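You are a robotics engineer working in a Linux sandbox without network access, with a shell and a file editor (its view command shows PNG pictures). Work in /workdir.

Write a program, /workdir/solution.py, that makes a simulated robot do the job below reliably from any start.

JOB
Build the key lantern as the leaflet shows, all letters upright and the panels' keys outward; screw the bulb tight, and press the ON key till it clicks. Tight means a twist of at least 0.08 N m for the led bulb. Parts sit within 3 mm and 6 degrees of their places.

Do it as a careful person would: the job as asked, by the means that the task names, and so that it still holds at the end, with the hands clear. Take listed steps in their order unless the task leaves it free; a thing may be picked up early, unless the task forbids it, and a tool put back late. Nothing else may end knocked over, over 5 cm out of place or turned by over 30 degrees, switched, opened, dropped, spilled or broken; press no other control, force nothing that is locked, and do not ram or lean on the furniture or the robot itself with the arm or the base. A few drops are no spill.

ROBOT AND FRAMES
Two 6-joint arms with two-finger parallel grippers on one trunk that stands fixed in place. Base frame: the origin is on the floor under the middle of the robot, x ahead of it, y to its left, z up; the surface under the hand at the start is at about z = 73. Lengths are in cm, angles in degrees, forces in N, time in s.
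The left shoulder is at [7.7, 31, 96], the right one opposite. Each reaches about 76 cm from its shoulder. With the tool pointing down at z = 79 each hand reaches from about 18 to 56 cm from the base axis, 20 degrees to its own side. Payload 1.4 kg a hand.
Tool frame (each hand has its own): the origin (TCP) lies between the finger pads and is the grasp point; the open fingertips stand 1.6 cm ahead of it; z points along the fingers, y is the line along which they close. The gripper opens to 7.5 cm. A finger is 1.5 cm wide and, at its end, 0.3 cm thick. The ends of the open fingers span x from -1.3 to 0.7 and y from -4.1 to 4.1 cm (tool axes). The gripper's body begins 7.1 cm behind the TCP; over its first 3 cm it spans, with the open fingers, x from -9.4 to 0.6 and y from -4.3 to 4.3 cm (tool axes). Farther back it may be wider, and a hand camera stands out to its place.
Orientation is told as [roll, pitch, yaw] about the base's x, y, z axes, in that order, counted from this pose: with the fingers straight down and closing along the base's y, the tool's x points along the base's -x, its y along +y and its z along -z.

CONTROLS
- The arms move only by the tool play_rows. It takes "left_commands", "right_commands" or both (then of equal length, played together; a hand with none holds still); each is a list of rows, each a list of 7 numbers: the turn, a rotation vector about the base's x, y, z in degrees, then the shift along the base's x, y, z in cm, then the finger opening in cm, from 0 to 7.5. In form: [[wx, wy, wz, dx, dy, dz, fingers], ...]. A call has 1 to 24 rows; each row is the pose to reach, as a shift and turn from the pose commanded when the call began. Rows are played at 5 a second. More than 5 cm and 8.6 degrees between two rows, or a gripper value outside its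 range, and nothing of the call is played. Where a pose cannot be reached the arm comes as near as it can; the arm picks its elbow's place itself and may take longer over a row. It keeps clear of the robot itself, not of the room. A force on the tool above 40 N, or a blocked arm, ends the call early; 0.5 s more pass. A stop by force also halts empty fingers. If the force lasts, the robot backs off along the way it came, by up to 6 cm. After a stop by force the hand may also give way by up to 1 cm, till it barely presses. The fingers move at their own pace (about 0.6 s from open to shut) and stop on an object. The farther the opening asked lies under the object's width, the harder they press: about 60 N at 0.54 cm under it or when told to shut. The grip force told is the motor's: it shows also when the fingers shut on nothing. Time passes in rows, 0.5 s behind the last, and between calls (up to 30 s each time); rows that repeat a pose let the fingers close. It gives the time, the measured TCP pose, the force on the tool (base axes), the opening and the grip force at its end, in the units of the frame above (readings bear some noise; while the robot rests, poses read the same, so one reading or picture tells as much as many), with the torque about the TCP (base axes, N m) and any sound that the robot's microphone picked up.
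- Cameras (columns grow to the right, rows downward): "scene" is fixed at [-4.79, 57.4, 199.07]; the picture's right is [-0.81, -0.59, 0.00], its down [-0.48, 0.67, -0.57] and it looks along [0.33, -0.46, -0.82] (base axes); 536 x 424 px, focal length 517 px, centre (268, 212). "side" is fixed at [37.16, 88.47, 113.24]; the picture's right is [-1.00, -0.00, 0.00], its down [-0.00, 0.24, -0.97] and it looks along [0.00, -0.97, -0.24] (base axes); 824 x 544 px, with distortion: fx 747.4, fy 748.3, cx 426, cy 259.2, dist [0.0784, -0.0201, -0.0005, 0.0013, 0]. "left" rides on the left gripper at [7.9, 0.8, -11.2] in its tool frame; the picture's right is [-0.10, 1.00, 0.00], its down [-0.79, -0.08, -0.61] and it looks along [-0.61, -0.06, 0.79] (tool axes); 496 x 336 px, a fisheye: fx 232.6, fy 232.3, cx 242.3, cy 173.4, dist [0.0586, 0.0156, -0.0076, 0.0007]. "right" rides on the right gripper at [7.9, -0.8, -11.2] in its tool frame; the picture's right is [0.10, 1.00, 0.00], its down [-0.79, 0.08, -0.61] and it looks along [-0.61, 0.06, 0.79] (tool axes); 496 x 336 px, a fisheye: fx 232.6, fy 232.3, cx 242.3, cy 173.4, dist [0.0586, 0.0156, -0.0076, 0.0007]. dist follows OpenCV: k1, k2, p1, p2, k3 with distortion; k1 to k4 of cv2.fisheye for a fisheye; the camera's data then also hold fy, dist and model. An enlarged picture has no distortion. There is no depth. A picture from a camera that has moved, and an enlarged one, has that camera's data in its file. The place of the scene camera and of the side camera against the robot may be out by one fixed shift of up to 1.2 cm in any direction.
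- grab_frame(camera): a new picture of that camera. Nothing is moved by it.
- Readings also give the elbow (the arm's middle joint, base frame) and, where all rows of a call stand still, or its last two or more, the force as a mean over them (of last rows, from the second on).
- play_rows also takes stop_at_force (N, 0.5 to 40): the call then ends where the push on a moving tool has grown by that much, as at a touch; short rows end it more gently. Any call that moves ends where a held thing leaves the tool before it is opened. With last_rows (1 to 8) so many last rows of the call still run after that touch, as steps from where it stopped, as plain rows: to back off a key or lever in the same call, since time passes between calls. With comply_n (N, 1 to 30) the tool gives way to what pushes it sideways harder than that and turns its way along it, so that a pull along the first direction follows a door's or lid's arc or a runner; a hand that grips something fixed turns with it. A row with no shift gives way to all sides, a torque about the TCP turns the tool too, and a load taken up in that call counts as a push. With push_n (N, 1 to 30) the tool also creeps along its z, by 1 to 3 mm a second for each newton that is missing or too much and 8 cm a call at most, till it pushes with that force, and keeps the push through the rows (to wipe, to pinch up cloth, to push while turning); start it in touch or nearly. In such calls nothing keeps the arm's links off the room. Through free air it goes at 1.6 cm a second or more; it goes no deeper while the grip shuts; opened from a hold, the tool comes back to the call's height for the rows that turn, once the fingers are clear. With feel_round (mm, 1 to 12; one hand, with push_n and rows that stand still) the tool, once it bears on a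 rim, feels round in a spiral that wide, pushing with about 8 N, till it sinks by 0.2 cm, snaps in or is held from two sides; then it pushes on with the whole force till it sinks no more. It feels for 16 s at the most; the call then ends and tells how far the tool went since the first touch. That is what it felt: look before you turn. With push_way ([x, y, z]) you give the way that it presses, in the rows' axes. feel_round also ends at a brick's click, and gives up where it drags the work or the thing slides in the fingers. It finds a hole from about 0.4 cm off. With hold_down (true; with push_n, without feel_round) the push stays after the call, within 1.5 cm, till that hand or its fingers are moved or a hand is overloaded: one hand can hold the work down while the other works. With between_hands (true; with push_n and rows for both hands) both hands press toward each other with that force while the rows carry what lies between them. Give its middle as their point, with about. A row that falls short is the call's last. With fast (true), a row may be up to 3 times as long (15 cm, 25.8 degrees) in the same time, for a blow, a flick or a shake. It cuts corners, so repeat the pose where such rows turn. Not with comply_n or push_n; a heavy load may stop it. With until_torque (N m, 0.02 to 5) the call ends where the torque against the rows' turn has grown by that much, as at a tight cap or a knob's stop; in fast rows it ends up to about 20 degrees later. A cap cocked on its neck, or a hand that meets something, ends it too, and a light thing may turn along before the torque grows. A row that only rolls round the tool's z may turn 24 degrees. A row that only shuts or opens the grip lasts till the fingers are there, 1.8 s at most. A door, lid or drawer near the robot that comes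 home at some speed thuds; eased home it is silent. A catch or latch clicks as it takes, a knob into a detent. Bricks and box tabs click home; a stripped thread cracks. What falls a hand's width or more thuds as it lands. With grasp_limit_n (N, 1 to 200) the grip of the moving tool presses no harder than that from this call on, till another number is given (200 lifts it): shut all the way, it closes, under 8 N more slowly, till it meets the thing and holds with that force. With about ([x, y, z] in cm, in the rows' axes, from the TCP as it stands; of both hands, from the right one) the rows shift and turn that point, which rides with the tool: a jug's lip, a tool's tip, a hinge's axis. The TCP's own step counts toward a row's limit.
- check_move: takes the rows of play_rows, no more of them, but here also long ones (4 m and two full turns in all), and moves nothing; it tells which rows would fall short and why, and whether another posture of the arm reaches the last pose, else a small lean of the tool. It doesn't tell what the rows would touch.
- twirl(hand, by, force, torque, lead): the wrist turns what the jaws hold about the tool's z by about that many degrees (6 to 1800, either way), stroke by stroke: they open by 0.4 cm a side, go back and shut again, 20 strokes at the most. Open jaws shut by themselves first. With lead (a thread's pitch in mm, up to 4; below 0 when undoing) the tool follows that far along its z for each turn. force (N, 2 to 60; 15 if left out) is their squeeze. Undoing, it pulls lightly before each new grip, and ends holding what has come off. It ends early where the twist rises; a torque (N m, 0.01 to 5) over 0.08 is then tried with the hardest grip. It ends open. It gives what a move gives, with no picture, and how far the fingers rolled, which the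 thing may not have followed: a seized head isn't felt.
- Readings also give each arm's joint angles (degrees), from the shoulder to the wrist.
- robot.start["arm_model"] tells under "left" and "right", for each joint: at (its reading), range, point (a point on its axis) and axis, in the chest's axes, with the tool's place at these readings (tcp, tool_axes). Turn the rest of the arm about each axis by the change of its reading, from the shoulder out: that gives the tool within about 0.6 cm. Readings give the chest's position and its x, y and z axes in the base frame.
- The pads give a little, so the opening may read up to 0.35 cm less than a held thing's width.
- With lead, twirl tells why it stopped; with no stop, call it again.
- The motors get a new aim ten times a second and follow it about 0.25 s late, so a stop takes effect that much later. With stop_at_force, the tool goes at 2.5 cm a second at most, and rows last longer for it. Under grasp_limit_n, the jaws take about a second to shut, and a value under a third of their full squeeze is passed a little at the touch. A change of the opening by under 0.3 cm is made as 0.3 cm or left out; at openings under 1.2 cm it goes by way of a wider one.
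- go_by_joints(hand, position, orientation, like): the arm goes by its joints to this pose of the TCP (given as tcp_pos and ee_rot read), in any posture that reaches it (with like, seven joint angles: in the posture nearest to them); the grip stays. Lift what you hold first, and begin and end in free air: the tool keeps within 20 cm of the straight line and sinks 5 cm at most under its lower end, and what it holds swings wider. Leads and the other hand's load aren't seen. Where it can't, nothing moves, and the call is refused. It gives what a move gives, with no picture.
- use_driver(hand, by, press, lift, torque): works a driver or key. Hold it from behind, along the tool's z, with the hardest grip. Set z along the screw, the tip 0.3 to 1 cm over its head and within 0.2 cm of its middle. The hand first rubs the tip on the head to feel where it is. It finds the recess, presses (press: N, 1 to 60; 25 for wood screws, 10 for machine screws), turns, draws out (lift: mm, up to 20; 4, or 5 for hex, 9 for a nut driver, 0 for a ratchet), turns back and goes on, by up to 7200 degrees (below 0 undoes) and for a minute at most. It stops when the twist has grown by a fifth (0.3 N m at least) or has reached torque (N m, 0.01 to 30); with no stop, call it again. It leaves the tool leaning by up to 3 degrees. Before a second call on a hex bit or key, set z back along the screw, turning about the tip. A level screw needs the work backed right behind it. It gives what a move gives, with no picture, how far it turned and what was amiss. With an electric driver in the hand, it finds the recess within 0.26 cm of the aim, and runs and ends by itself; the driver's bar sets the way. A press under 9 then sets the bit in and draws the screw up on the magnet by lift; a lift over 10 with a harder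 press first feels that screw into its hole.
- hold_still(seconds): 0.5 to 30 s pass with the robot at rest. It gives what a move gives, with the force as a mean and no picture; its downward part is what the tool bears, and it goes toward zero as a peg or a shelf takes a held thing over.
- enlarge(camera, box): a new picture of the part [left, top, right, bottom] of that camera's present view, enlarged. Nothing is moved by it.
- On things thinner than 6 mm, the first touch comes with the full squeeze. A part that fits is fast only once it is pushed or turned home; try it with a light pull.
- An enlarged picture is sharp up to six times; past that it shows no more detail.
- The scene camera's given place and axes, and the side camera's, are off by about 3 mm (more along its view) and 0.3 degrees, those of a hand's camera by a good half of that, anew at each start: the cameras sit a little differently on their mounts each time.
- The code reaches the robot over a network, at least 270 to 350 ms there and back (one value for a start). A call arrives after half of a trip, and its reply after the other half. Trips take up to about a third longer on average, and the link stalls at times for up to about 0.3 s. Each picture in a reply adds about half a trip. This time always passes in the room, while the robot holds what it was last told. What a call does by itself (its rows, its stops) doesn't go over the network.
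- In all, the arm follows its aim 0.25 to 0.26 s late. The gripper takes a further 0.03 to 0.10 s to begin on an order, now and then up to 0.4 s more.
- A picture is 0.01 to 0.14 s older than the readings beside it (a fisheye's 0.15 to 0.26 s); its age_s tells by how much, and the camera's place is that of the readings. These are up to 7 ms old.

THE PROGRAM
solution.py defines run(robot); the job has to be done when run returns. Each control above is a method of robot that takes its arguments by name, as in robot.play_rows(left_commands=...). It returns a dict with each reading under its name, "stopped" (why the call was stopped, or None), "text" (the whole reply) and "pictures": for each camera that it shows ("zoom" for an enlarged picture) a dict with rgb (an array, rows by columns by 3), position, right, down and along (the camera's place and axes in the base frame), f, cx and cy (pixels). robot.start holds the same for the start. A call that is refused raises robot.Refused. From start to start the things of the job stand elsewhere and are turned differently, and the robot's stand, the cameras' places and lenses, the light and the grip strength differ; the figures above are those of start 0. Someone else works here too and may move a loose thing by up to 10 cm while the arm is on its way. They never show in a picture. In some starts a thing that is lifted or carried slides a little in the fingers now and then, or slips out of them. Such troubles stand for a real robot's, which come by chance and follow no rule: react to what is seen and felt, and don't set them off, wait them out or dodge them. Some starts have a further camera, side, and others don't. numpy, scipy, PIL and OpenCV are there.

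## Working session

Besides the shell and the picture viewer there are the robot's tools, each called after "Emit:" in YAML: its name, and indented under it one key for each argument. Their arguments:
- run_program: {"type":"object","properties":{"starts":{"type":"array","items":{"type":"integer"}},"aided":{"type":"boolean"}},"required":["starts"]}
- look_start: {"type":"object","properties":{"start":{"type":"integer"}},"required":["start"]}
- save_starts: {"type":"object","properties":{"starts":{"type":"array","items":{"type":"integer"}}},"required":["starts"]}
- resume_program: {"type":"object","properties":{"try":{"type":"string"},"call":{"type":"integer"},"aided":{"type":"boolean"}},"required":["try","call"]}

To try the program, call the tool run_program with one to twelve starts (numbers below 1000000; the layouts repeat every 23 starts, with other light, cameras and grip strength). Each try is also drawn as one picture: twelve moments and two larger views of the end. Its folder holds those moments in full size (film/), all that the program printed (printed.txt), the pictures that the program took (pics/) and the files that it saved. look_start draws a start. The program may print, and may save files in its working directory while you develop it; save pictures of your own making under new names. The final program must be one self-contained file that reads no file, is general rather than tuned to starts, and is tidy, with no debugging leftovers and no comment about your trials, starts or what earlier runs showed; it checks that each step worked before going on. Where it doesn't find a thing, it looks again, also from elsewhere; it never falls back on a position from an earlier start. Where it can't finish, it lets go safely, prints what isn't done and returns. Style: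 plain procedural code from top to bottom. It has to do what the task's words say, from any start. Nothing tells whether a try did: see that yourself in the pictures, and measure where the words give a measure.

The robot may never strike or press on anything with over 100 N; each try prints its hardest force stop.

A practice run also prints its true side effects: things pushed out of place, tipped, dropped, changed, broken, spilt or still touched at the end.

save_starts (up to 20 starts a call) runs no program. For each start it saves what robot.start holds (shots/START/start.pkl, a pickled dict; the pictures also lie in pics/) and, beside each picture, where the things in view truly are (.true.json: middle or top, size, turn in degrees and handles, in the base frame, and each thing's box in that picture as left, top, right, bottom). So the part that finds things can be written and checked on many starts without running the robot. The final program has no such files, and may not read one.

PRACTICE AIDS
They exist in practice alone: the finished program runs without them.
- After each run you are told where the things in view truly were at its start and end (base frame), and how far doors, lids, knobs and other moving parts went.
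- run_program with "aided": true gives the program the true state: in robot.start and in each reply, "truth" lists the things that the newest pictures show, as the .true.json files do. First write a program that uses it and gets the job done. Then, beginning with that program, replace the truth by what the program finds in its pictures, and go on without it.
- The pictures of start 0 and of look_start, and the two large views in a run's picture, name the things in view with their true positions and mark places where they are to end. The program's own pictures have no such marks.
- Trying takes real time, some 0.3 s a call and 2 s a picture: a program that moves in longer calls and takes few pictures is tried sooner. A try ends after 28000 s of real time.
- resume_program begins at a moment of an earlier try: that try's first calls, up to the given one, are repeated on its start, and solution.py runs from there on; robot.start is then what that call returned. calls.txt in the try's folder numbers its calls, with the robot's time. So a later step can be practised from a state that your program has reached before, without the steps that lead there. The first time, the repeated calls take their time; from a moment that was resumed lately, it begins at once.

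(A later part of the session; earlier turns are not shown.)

```bash
cd /workdir; sed -n 1000,1500p /tmp/s.py
```

```text
    return offset, np.clip((b - 0.8) / 1.7, 0, 1) * (merit[best] > 0)


def edge_maps(view, radius):
    """For eight directions, how much of an edge of that direction lies within a radius of each pixel."""
    maps = view["maps"]
    if 0 not in maps:
        x, y = (cv2.Sobel(view["image"], cv2.CV_32F, *order) / 8 for order in ((1, 0), (0, 1)))
        xx, xy, yy = (cv2.GaussianBlur((a * b).sum(2), (0, 0), 1.0) for a, b in ((x, x), (x, y), (y, y)))
        maps[0] = []
        for angle in np.arange(8) * np.pi / 8:
            across = np.maximum(np.cos(angle) ** 2 * xx + np.sin(2 * angle) * xy + np.sin(angle) ** 2 * yy, 0)
            strength = np.sqrt(across) - 1.3 * np.sqrt(np.maximum(xx + yy - across, 0))
            maps[0].append(np.clip((strength - 0.6) / 2.5, 0, 1).astype(np.float32))
    if radius not in maps:
        box = np.ones((radius + 1, radius + 1), np.uint8)
        maps[radius] = np.array([cv2.blur(cv2.dilate(item, box), box.shape) for item in maps[0]])
    return maps[radius]


def hunt(view, at, normals, motion, covariance):
    """Searches the poses that a covariance allows, from coarse to fine, for the twist that fits edges best."""
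    root = np.linalg.cholesky(covariance + 1e-10 * np.eye(6))
    some = random.permutation(len(at))[:300]
    at, moves = at[some], motion[some].reshape(-1, 6) @ root
    _, gains, axes = np.linalg.svd(moves / np.sqrt(len(at)), full_matrices=False)
    if gains[0] < 1.2:
        return np.zeros(6)
    bins = np.round(np.arctan2(normals[some, 1], normals[some, 0]) * 8 / np.pi).astype(int) % 8
    moves, (height, width) = (axes @ moves.T).astype(np.float32), view["image"].shape[:2]
    radius = next((r for r in (2, 4, 8, 16) if np.prod(np.maximum(3 * gains / r, 1)) < 2000), 32)
    elite, spread = np.zeros((1, 6)), np.full(6, 1.3)
    for radius in [r for r in (32, 16, 8, 4, 2) if r <= radius] + [2]:
        count = 3000 if len(elite) == 1 else 1200
        trials = np.r_[elite, elite[random.integers(len(elite), size=count)] + random.normal(size=(count, 6)) * spread]
        pixels = at.astype(np.float32) + (trials.astype(np.float32) @ moves).reshape(len(trials), -1, 2)
        x, y = np.moveaxis(pixels.astype(np.int32), -1, 0)
        fit = edge_maps(view, radius).ravel()[(bins * height + np.clip(y, 0, height - 1)) * width + np.clip(x, 0, width - 1)]
        elite = trials[np.argsort(0.003 * (trials ** 2).sum(1) - fit.mean(1))[:16]]
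        spread = np.minimum(0.45 * radius / gains, 0.6)
    return root @ axes.T @ elite[0]


def match(view, names):
    """Fits things that move together to a picture and updates the filter.

    Returns the share of edges found, and as evidence the length of those found less that of those missed.
    """
    camera, prior = CAMERAS[view["hand"]], world.covariance
    samples = {name: edge_samples(view, name) for name in names}
    if sum(len(points) for points, _, _ in samples.values()) < 15:
        return 0.0, -np.inf
    leader = relative_sensitivity(names[0], camera)
    doubt = leader @ prior @ leader.T
    moves = [(carry(link, points), directions @ link[:3, :3].T) for name, (points, directions, _) in samples.items()
             for link in [inverse(where(names[0])) @ where(name)]]
    twist = hunt(view, *imaged(view, in_camera(view, names[0]), *map(np.concatenate, zip(*moves))), doubt)
    moved = prior @ leader.T @ np.linalg.solve(doubt + 1e-10 * np.eye(6), twist)
    correct(moved)
    for step, span in enumerate((7, 5, 4, 3, 3)):
        if step in (0, 2):
            samples = {name: edge_samples(view, name) for name in names}
        rows, information, pull, found = [], [], [], []
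        for name, (points, directions, lengths) in samples.items():
            if len(points):
                at, normals, motion = imaged(view, in_camera(view, name), points, directions)
                slopes = np.einsum("ni,nij->nj", normals, motion)
                offset, sure = nearest_edges(view, at, normals, span)
                noise = 0.35 ** 2 + 0.018 ** 2 * (slopes[:, 3:] ** 2).sum(1)
                weights = sure * lengths / 1.5 / noise / (1 + offset ** 2 / (noise + (span / 4) ** 2))
                floor = np.eye(6) + (slopes.T * weights @ slopes) * np.r_[np.full(3, 0.001), np.full(3, 0.01)] ** 2
                information.append(np.linalg.solve(floor, slopes.T * weights @ slopes))
                pull.append(np.linalg.solve(floor, slopes.T @ (weights * offset)))
                rows.append(relative_sensitivity(name, camera))
                found.append(np.c_[sure * np.exp(-offset ** 2 / (2 * noise + 1.5)), lengths])
        if not rows:
            return 0.0, -np.inf
        weighted = np.concatenate([item @ row for item, row in zip(information, rows)])
        gain = prior @ np.concatenate(rows).T
        gain = gain @ np.linalg.inv(np.eye(len(weighted)) + weighted @ gain)
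        change = gain @ (np.concatenate(pull) + weighted @ moved) - moved
        correct(change)
        moved = moved + change
    posterior = prior - gain @ weighted @ prior
    world.covariance = (posterior + posterior.T) / 2
    found, lengths = np.concatenate(found).T
    return np.average(found, weights=lengths), (found - 0.45) @ lengths


def confirm(view, names, least=0.4):
    """Matches things and keeps the result only if enough of their edges are there."""
    saved = snapshot()
    quality = match(view, names)[0]
    if quality < least:
        restore(saved)
    return quality >= least


def on_its_twin(name):
    """Whether a post or panel has been fitted to another of its kind."""
    twins = [other for other in things() if other != name and kind(other) == kind(name)]
    return any(norm(middle_of(twin) - middle_of(name)) < 1.3 for twin in twins)


def plausible(view, name):
    """Whether a thing can be where it has been fitted: a held one reaches between the pads, and the bulb shows pale."""
    if world.parents[name] in HANDS:
        pads = carry(inverse(world.poses[name]), [(x, 0, z) for x in (-0.6, 0.6) for z in (0, 0.8, 1.6)])
        if clearance(pads, 0.0, scene_of([(shift(), bounds) for bounds in SHAPES[name]["bounds"]])) > 0.4:
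            return False
    return pale_globe(view) if name == "bulb" else not on_its_twin(name)


def refit(view, name, angle, length, frame=None, utmost=15):
    """Matches a thing that may have moved a little, or much more if that fits clearly better. Returns the quality."""
    saved, results = snapshot(), []
    if name in RACKED and world.parents[name] == "plinth":  # in its hole or grooves it may stand high, but hardly aside
        angle, length = 0.3 * angle, length * np.array([0.2, 0.2, 1])
    for scale, handicap in ((1, 0), (4, 0.05), (12, 0.08)):
        restore(saved)
        loosen(name, np.minimum(np.multiply(angle, scale), utmost), np.multiply(length, scale), frame)
        quality, evidence = match(view, [name])
        if not plausible(view, name) or np.isinf(evidence):
            quality, evidence = 0.0, -100.0
        results.append((evidence - handicap * (abs(evidence) + 12), quality, snapshot(), scale))
    _, quality, best, scale = max(results, key=lambda result: result[0])
    restore(best if quality > 0.45 else saved)
    return quality


def camera_tools(hand, target, distance, towards, spread, count):
    """Random tool poses from which a hand's camera sees a target from about one of some directions."""
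    out = unit(np.resize(towards, (count, 3)) + random.normal(size=(count, 3)) * spread)
    aside = unit(np.cross(out, random.normal(size=(count, 3))))
    rays = shift(*(target + out * distance * random.uniform(0.9, 1.35, (count, 1))).T)
    rays[:, :3, :3] = np.stack([np.cross(out, aside), aside, -out], -1)
    tools = rays @ turn(y=random.uniform(12, 19, count)) @ turn(x=random.uniform(-12, 12, count))
    return tools @ shift(*-world.poses[CAMERAS[hand]][:3, 3])


def viewpoints(hand, target, distance, towards):
    """Free postures from which a hand's camera sees a target from about one of some directions, best first, and their costs."""
    tools = camera_tools(hand, target, distance, towards, 0.5, 12000)
    out = unit((tools @ world.poses[CAMERAS[hand]])[:, :3, 3] - target)
    joints, margin = reach(hand, tools)
    costs = np.degrees(np.arccos((out @ towards.T).max(1))) + 0.25 * np.abs(joints - joints_now(hand)).max(1)
    order = np.argsort(costs)
    order = order[margin[order] > 5][:2500]
    order = order[room_for(hand, joints[order], obstacles(hand), 7.5) > 3] if len(order) else order
    order = np.r_[order[:30], order[30::len(order) // 70 + 1]]
    return list(zip(joints[order], costs[order]))


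def go_and_view(hand, target, distance, towards, points, skip=()):
    """Takes a hand's camera to where it sees a target and most of some points, from farther off if it must."""
    best = (np.inf, None)
    for farther in (0, 6, 12):
        for joints, cost in viewpoints(hand, target, distance + farther, unit(np.reshape(towards, (-1, 3)))):
            unseen = 1 - in_sight(hand, points, tool_at(hand, joints), skip).mean()
            best = min(best, (cost + 150 * unseen + 4 * farther, joints), key=lambda item: item[0])
        if best[0] < 110:
            break
    if best[1] is None:
        raise Trouble(f"the {hand} camera finds no place to look from")
    travel(hand, best[1], 7.5)


# ---------------------------------------------------------------- finding things

# Mean and spread of log(red / green), log(blue / green) and log(green), each less that of the table.
COLOURS = {"table": ((0, 0, -0.05), (0.045, 0.04, 0.22)), "walnut": ((0.16, 0.03, -0.62), (0.075, 0.055, 0.25)),
           "white": ((-0.11, 0.2, 0.08), (0.06, 0.06, 0.2)), "green": ((-0.16, 0.14, -0.5), (0.07, 0.045, 0.25)),
           "yellow": ((0.03, -0.44, -0.1), (0.07, 0.12, 0.2)), "beech": ((0.13, -0.18, -0.3), (0.055, 0.07, 0.3)),
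           "brass": ((0.24, -0.7, -0.6), (0.12, 0.28, 0.35)), "red": ((0.8, 0.11, -1.0), (0.22, 0.1, 0.45)),
           "gray": ((-0.11, 0.27, -1.2), (0.08, 0.06, 0.5)), "lemon": ((-0.12, -0.13, 0.2), (0.05, 0.08, 0.15))}
BRIGHT_TABLE = np.array([5.44, 5.3, 5.06])
AREA = np.array([(20, -68), (70, 58)])
STATIONS = np.array([(23, -30, 4), (22, 10, 4), (43, 12, 12), (46, -32, 14)])  # reach, bearing and pitch of the tool
HEADINGS = turn(z=np.arange(0, 360, 30))

# The turns after which a thing looks nearly the same.
LIKENESSES = {"plinth": shift(y=-1.6) @ QUARTERS @ shift(y=1.6), "keycap": QUARTERS,
              "panel": products(shift(z=5.5), turn(y=[0, 180]), shift(z=-5.5), QUARTERS[::2]),
              "post": products(shift(z=5.6), turn(x=[0, 180]), shift(z=-5.6), QUARTERS)}


def ground(points, skip=None):
    """The height of the table, board or plinth under some points."""
    heights = np.full(points.shape[:-1], TABLE)
    for name in SUPPORTS:
        if known(name) and name != skip:
            top = SHAPES[name]["bounds"][0]
            inside = (np.abs(carry(inverse(where(name)), points) - top[:3])[..., :2] < top[3:5]).all(-1)
            heights[inside] = where(name)[2, 3]
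    return heights


def sampled(view, image, points):
    """An image's values where points of the base frame show; its border stands for all that is out of view."""
    at = project(view, carry(inverse(where(CAMERAS[view["hand"]])), points))
    x, y = np.moveaxis(np.clip(at, 0, np.array(image.shape[1::-1]) - 1).astype(int), -1, 0)
    return image[y, x]


def tones_of(logs):
    return np.stack([logs[..., 0] - logs[..., 1], logs[..., 2] - logs[..., 1], logs[..., 1]], -1)


def colour_odds(view):
    """For each colour, how likely each pixel is to have it. The table, even overexposed, is the reference."""
    logs, brightest = np.log(np.pad(view["rgb"][1:-1, 1:-1], ((1, 1), (1, 1), (0, 0))).astype(np.float32) + 8), np.log(260)
    table = sampled(view, logs, np.c_[random.uniform((32, -65), (68, 55), (4000, 2)), np.full(4000, TABLE)])
    table = table[(table[:, 1] > 4.4) & (table[:, 2] < table[:, 1] - 0.08)]
    table = np.median(table[table[:, 1] >= np.median(table[:, 1]) - 0.2], 0) if len(table) else BRIGHT_TABLE
    table = np.where(table < brightest, table, np.maximum(table, table[2] + (0.38, 0.24, 0)))
    world.arms[view["hand"]].table, odds, tones = table, {}, tones_of(logs)
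    for colour, ((red, blue, green), spread) in COLOURS.items():
        mean = tones_of(np.minimum(table + green + (red, 0, blue), brightest))
        odds[colour] = np.exp(-0.5 * (((tones - mean) / spread) ** 2).sum(-1))
    odds["yellow"] += odds.pop("lemon")  # a panel's back under the light
    total = sum(odds.values()) + 0.01
    return {colour: (item / total).astype(np.float32) for colour, item in odds.items()}


def colour_maps(view):
    """The colours' odds, less what belongs to known things. Others may lie on the flat ones, and a panel on any."""
    if "colours" not in view:
        view["colours"] = colour_odds(view)
    maps = {colour: item.copy() for colour, item in view["colours"].items()}
    for name in things():
        for index, bounds in enumerate(SHAPES[name]["bounds"]):
            points = carry(in_camera(view, name), skin([bounds + (0, 0, 0, 0.15, 0.15, 0.15, 0)]))
            if (points[:, 2] > 1).any():
                outline = cv2.convexHull(project(view, points[points[:, 2] > 1]).astype(np.int32))
                flat = name == "frame" or name in SUPPORTS and index == 0
                for colour in {SHAPES[name]["spots"][0][0]} | (set() if flat else set(maps) - {"yellow"}):
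                    cv2.fillConvexPoly(maps[colour], outline, 0)
    return maps


def colour_scores(view, maps, name, poses):
    """How well a thing's colours fit a picture at each pose."""
    return sum(weight * sampled(view, maps[colour], carry(poses, points)).mean(1)
               for colour, weight, points in SHAPES[name]["spots"])


def tumbled(view, maps, name, pose):
    """Tilts, turns and lifts a rough pose at random until the colours of a thing that may lie anyhow fit best."""
    points, best = SHAPES[name]["spots"][0][2], pose[None]
    middle, angles = shift(*points.mean(0)), (20, 20, 20) if name in PANELS else (5, 5, 0)
    ray = unit(where(CAMERAS[view["hand"]])[:3, 3] - (pose @ middle)[:3, 3])
    for step in np.geomspace(1, 0.1, 9):
        turns, moves, nearer = np.split(random.normal(size=(250, 7)) * step * (*angles, 1, 1, 1, 3), (3, 6), 1)
        poses = shift(*(moves + nearer * ray).T) @ best[random.integers(len(best), size=250)]
        poses = np.r_[best, poses @ middle @ turn(*turns.T) @ inverse(middle)]
        heights = carry(poses, points)[..., 2] - TABLE
        unlikely = heights.max(1) / (20 * angles[0]) + 0.3 * np.maximum(0.2 - heights.min(1), 0)
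        best = poses[np.argsort(unlikely - colour_scores(view, maps, name, poses))[:8]]
    return best[0]


def guesses(view, name):
    """The two places where a thing's colours fit a wide picture best, each as likely resting poses."""
    maps, rests = colour_maps(view), np.array(RESTS[name][0])
    colour, _, points = SHAPES[name]["spots"][0]
    middle, size = points.mean(0), norm(points - points.mean(0), axis=1).max()

    def poses_of(trials):
        poses = turn(z=trials[:, 2]) @ rests[trials[:, 3].astype(int)]
        poses[:, :2, 3] += trials[:, :2] - carry(poses, [middle])[:, 0, :2]
        poses[:, 2, 3] += TABLE if name in STANDING else ground(trials[:, :3])
        return poses

    def scores_of(trials):
        return colour_scores(view, maps, name, poses_of(trials))

    def refined(best, freedom):
        for step in (1.0, 0.5, 0.25):
            near = best + random.normal(size=(100, 4)) * step * (0.5 + size / 12, 0.5 + size / 12, freedom, 0)
            near = np.r_[[best], near]
            best = near[scores_of(near).argmax()]
        return best

    facing = name in STANDING and name != "plinth"
    low, high = ((64, -35), (90, 25)) if name == "leaflet" else AREA
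    trials = np.c_[random.uniform(low, high, (40000, 2)), random.uniform(-1, 1, 40000) * (45 if facing else 180) - 90,
                   random.integers(len(rests), size=40000)]
    trials = trials[norm(trials[:, :2] - where(CAMERAS[view["hand"]])[:2, 3], axis=1) < 33 + size]
    probes = points[random.integers(len(points), size=(len(trials), 2))]
    trials = trials[sampled(view, maps[colour], carry(poses_of(trials), probes)).min(1) > 0.4][:4000]
    places = []
    while len(trials) and len(places) < 2:
        starts = trials[np.argsort(-scores_of(trials))[:4]]
        best = max((refined(start, 5 + 50 / size) for start in starts), key=lambda trial: scores_of(trial[None])[0])
        if name in RACKED:
            poses = np.array([tumbled(view, maps, name, pose) for pose in poses_of(np.r_[starts, [best] * 4])])
        else:
            others = [(*best[:2], best[2] + yaw, rest) for rest in range(len(rests)) for yaw in range(0, 360, 30)]
            others = np.array([best] + [refined(np.array(other), 0) for other in others if size < 6])
            poses = poses_of(others[np.argsort(0.06 * others[:, 3] - scores_of(others))])
        scores = colour_scores(view, maps, name, poses)
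        if scores.max() < 0.5:
            break
        places.append(poses[scores > 0.7 * scores.max()])
        trials = trials[norm(trials[:, :2] - best[:2], axis=1) > size + 2]
    return places


def recognise(view, name, poses, angle, length, parent=None, head_start=0):
    """Tries poses for a thing on a picture and keeps the best. Returns its quality, evidence and lead in evidence."""
    saved, results = snapshot(), []
    for pose in poses:
        restore(saved)
        assume(name, parent, inverse(where(parent)) @ pose, angle, length, where(parent) if parent in HANDS else None)
        results.append((*match(view, [name] + children(name)), snapshot(), 0 if results else head_start))
    results.sort(key=lambda result: -result[1] - result[3])
    quality, evidence, best, _ = results[0]
    restore(best)
    return quality, evidence, evidence - max([0] + [result[1] for result in results[1:]])


def tones_at(view, points):
    return tones_of(np.log(sampled(view, view["rgb"], points) + 8.0) - world.arms[view["hand"]].table)


def rightly_coloured(view, name):
    """Whether enough of what shows of the keycap is red, or of a white thing bright and whiter than the table."""
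    colour, _, points = SHAPES[name]["spots"][0]
    points = carry(where(name), points)
    tones = tones_at(view, points[in_sight(view["hand"], points, skip=[name])])
    if colour == "red":
        return np.sum(tones[:, 0] > 0.25) >= 0.4 * len(tones)
    white, table = (norm(((tones - COLOURS[key][0]) / COLOURS[key][1])[:, :2], axis=1) for key in ("white", "table"))
    return np.sum((white < table) & (tones[:, 2] > -0.4)) > len(tones) / 2


def pale_globe(view):
    """Whether the bulb shows pale all over where it is believed to be. The socket's brass collar has the same outline."""
    centre = where("bulb")[:3, 3]
    axes = np.linalg.svd([where(CAMERAS[view["hand"]])[:3, 3] - centre])[2]
    points = centre + np.concatenate([circle(radius, 0, count=12) for radius in (0.5, 1, 1.4)]) @ axes[[1, 2, 0]]
    red, blue, _ = tones_at(view, points[in_sight(view["hand"], points, skip=["bulb", "plinth"])]).T
    return np.sum((red > 0.1) | (blue < -0.2)) < 6


def read_letters(view):
    """Turns the keycap's believed pose by quarters, where its letters fit clearly better so."""
    saved, pose = snapshot(), where("keycap")
    lead = recognise(view, "keycap", pose @ QUARTERS, 2, 0.1, world.parents["keycap"])[2]
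    if lead < 1.2 or norm(turn_of(inverse(pose) @ where("keycap"))) < 45:
        restore(saved)


def identify(view, name, poses):
    """Fits the best of some rough poses, and then the best of its likenesses. Returns the quality, or 0 for no fit."""
    saved, tilt = snapshot(), RESTS[name][1]
    angle, length = ((tilt, tilt, 5), (2, 2, 0.05)) if name in STANDING else ((tilt, tilt, 11), (0.7, 0.7, 0.5))
    recognise(view, name, poses, angle, length)
    alike = where(name) @ LIKENESSES.get(kind(name), [np.eye(4)])
    alike = alike[np.argsort(norm(turn_of(inverse(poses[0]) @ alike), axis=1))]
    restore(saved)
    quality, evidence, _ = recognise(view, name, alike, np.minimum(angle, 5), length, head_start=1.0)
    needed = min(1.5 * size_of(name), 25) + 9 * len(children(name)) * (name != "plinth")
    discoloured = name in ("keycap", "bulb", "tube") and not rightly_coloured(view, name)
    if quality < 0.58 or evidence < needed or discoloured or on_its_twin(name):
        restore(saved)
        return 0.0
    return quality


def lay_down(name):
    """Tells the filter that a loose thing's lowest points lie on what is under them."""
    points = carry(where(name), np.unique(np.reshape(SHAPES[name]["lines"], (-1, 3)), axis=0))
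    points = np.r_[points, np.reshape([where(name)[:3, 3] - (0, 0, radius) for radius in SHAPES[name]["balls"]], (-1, 3))]
    heights = ground(points)
    spaces = points[:, 2] - heights
    low = np.flatnonzero((spaces < spaces.min() + 0.15) & (np.ptp(ground(points[:, None] + square(0.6, 0)), axis=1) == 0))
    under = [board for board in SUPPORTS if np.allclose(heights[low], where(board)[2, 3])] or [None]
    if -2 < spaces.min() < 0.7 and len(low):
        moves = sensitivity(name) - sensitivity(under[0])
        rows = moves[5] + np.outer(points[low, 1], moves[0]) - np.outer(points[low, 0], moves[1])
        observe(rows, -spaces[low], np.full(len(low), 0.025 * np.sqrt(len(low))))


def search(wide, name):
    """Looks for a thing in a wide picture, and checks each likely place on an enlarged one."""
    for poses in guesses(wide, name):
        assume(name, None, poses[0], 1, 1)
        view = wide if name == "leaflet" else photograph(wide["hand"], middle_of(name), size_of(name) + 2)
        forget(name)
        if identify(view, name, poses[0] @ LIKENESSES[name] if name == "plinth" else poses):
            return True
    return False


def park(hand):
    goal = station(hand, 24, 50, 12, 100)
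    if np.abs(joints_now(hand) - goal).max() > 8:
        travel(hand, goal)


def fill_racks():
    """The posts and panels stand in the racks of boards that are yet to be found."""
    for board in SUPPORTS[1:]:
        assume(board, None, shift(), 0, 0)
    for name, x, yaw in zip(POSTS, (-8.4, -2.8, 2.8, 8.4), (180, 90, 180, 270)):
        assume(name, "post board", shift(x, 8.73, 2.05) @ turn(z=yaw), 0.7, 0.1)
    for name, y in zip(PANELS, PANEL_ROWS):
        assume(name, "panel board", shift(-5, y) @ turn(x=2), 1.0, 0.12)
    for board in SUPPORTS[1:]:
        forget(board)


def review(view, skip=None):
    """Fits every standing or lying thing that a picture shows, and returns the names of those that fit."""
    return [name for name in things() if world.parents[name] is None and name not in ("leaflet", skip)
            and confirm(view, [name] + [child for child in children(name) if child != skip], 0.55)]


def share_shown(view, name):
    """How much of a thing lies in a picture with nothing else in front of it."""
    points = carry(where(name), skin(SHAPES[name]["bounds"]))
    seen = carry(inverse(where(CAMERAS[view["hand"]])), points)
    at = project(view, seen)
    inside = (seen[:, 2] > 3) & (at > 0).all(1) & (at < view["rgb"].shape[1::-1]).all(1)
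    return np.mean(inside & in_sight(view["hand"], points, skip=[name] + children(name)))


def look_round(hand, skip):
    """Makes sure that nobody has moved the things that stand or lie near a hand."""
    view = photograph(hand)
    for name in things():
        near = norm((middle_of(name) - where(hand)[:3, 3])[:2]) < 18 + size_of(name)
        if near and world.parents[name] is None and name not in ("leaflet", skip) and share_shown(view, name) > 0.4:
            saved = snapshot()
            quality, evidence = match(view, [name] + children(name))
            restore(saved)
            if quality < 0.35 and np.isfinite(evidence) and world.notes["moved"].count(name) < 2:
                world.notes["moved"].append(name)
                raise Trouble(f"the {name} has been moved")


def find(names, first="right"):
    """Looks over the table with both hands, from other places each round, until the things are found."""
    for attempt in range(4):
        for hand in sorted(HANDS, key=lambda hand: hand != first):
            for far, bearing, pitch in STATIONS + random.normal(size=STATIONS.shape) * (2, 12, 0) * (attempt > 1):
                if all(map(known, names)):
                    break
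                park(OTHER[hand])
                travel(hand, station(hand, far, bearing, pitch), 7.5 * (attempt % 3 < 2))
                view = photograph(hand)
                review(view)
                for name in names:
                    if not known(name) and (name in STANDING or all(map(known, SUPPORTS))):
                        search(view, name)
    missing = [name for name in names if not known(name)]
    if missing:
        raise Trouble("cannot find the " + ", ".join(missing))


def nearer_hand(point):
    return HANDS[int(point[1] < 0)]


def resting(name):
    """The pose believed of a thing, and other ways in which it could rest there."""
    if size_of(name) > 5.5:
        return shift(z=(0, -1, 1) if name in RACKED else [0]) @ where(name)
    poses = products(HEADINGS, np.array(RESTS[name][0]))
    poses[:, :3, 3] += middle_of(name) - carry(poses, carry(inverse(where(name)), [middle_of(name)]))[:, 0]
    return np.r_[[where(name)], poses]


def close_view(name, towards=(0, 0, 1)):
    """Takes a camera to a thing and returns an enlarged picture of it."""
    middle = middle_of(name)
    hand = min(HANDS, key=lambda hand: (hand != nearer_hand(middle)) + 2 * (bool(load_of(hand)) and abs(middle[1]) < 20))
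    park(OTHER[hand])
    points = carry(where(name), skin(SHAPES[name]["bounds"]))
    points += unit(points - middle) * 0.5 + (0, 0, 0.5)
    go_and_view(hand, middle, 19 + size_of(name), towards, points, [name] + children(name))
    return photograph(hand, middle, size_of(name) + 2.5)


def examine(name):
    """Makes sure on a close picture how a thing lies, and seeks it anew if it is gone."""
    for attempt in range(8):
        if not known(name):
            find([name])
        middle, parent, least = middle_of(name), world.parents[name], (0.78 if name in RACKED else 0.72) - 0.03 * attempt
        view = close_view(name, carry(turn(z=110 * attempt), [(-0.35, -0.25, 1)])[0])
        review(view, name)
        if parent:
            saved, quality = snapshot(), refit(view, name, 1.0, 0.15)
            if quality > 0.55 and norm((middle_of(name) - middle) * (1, 1, 0.2 if parent == "plinth" else 1)) < 0.6:
                return
            if quality > 0.7:
                continue
            restore(saved)
        else:
```

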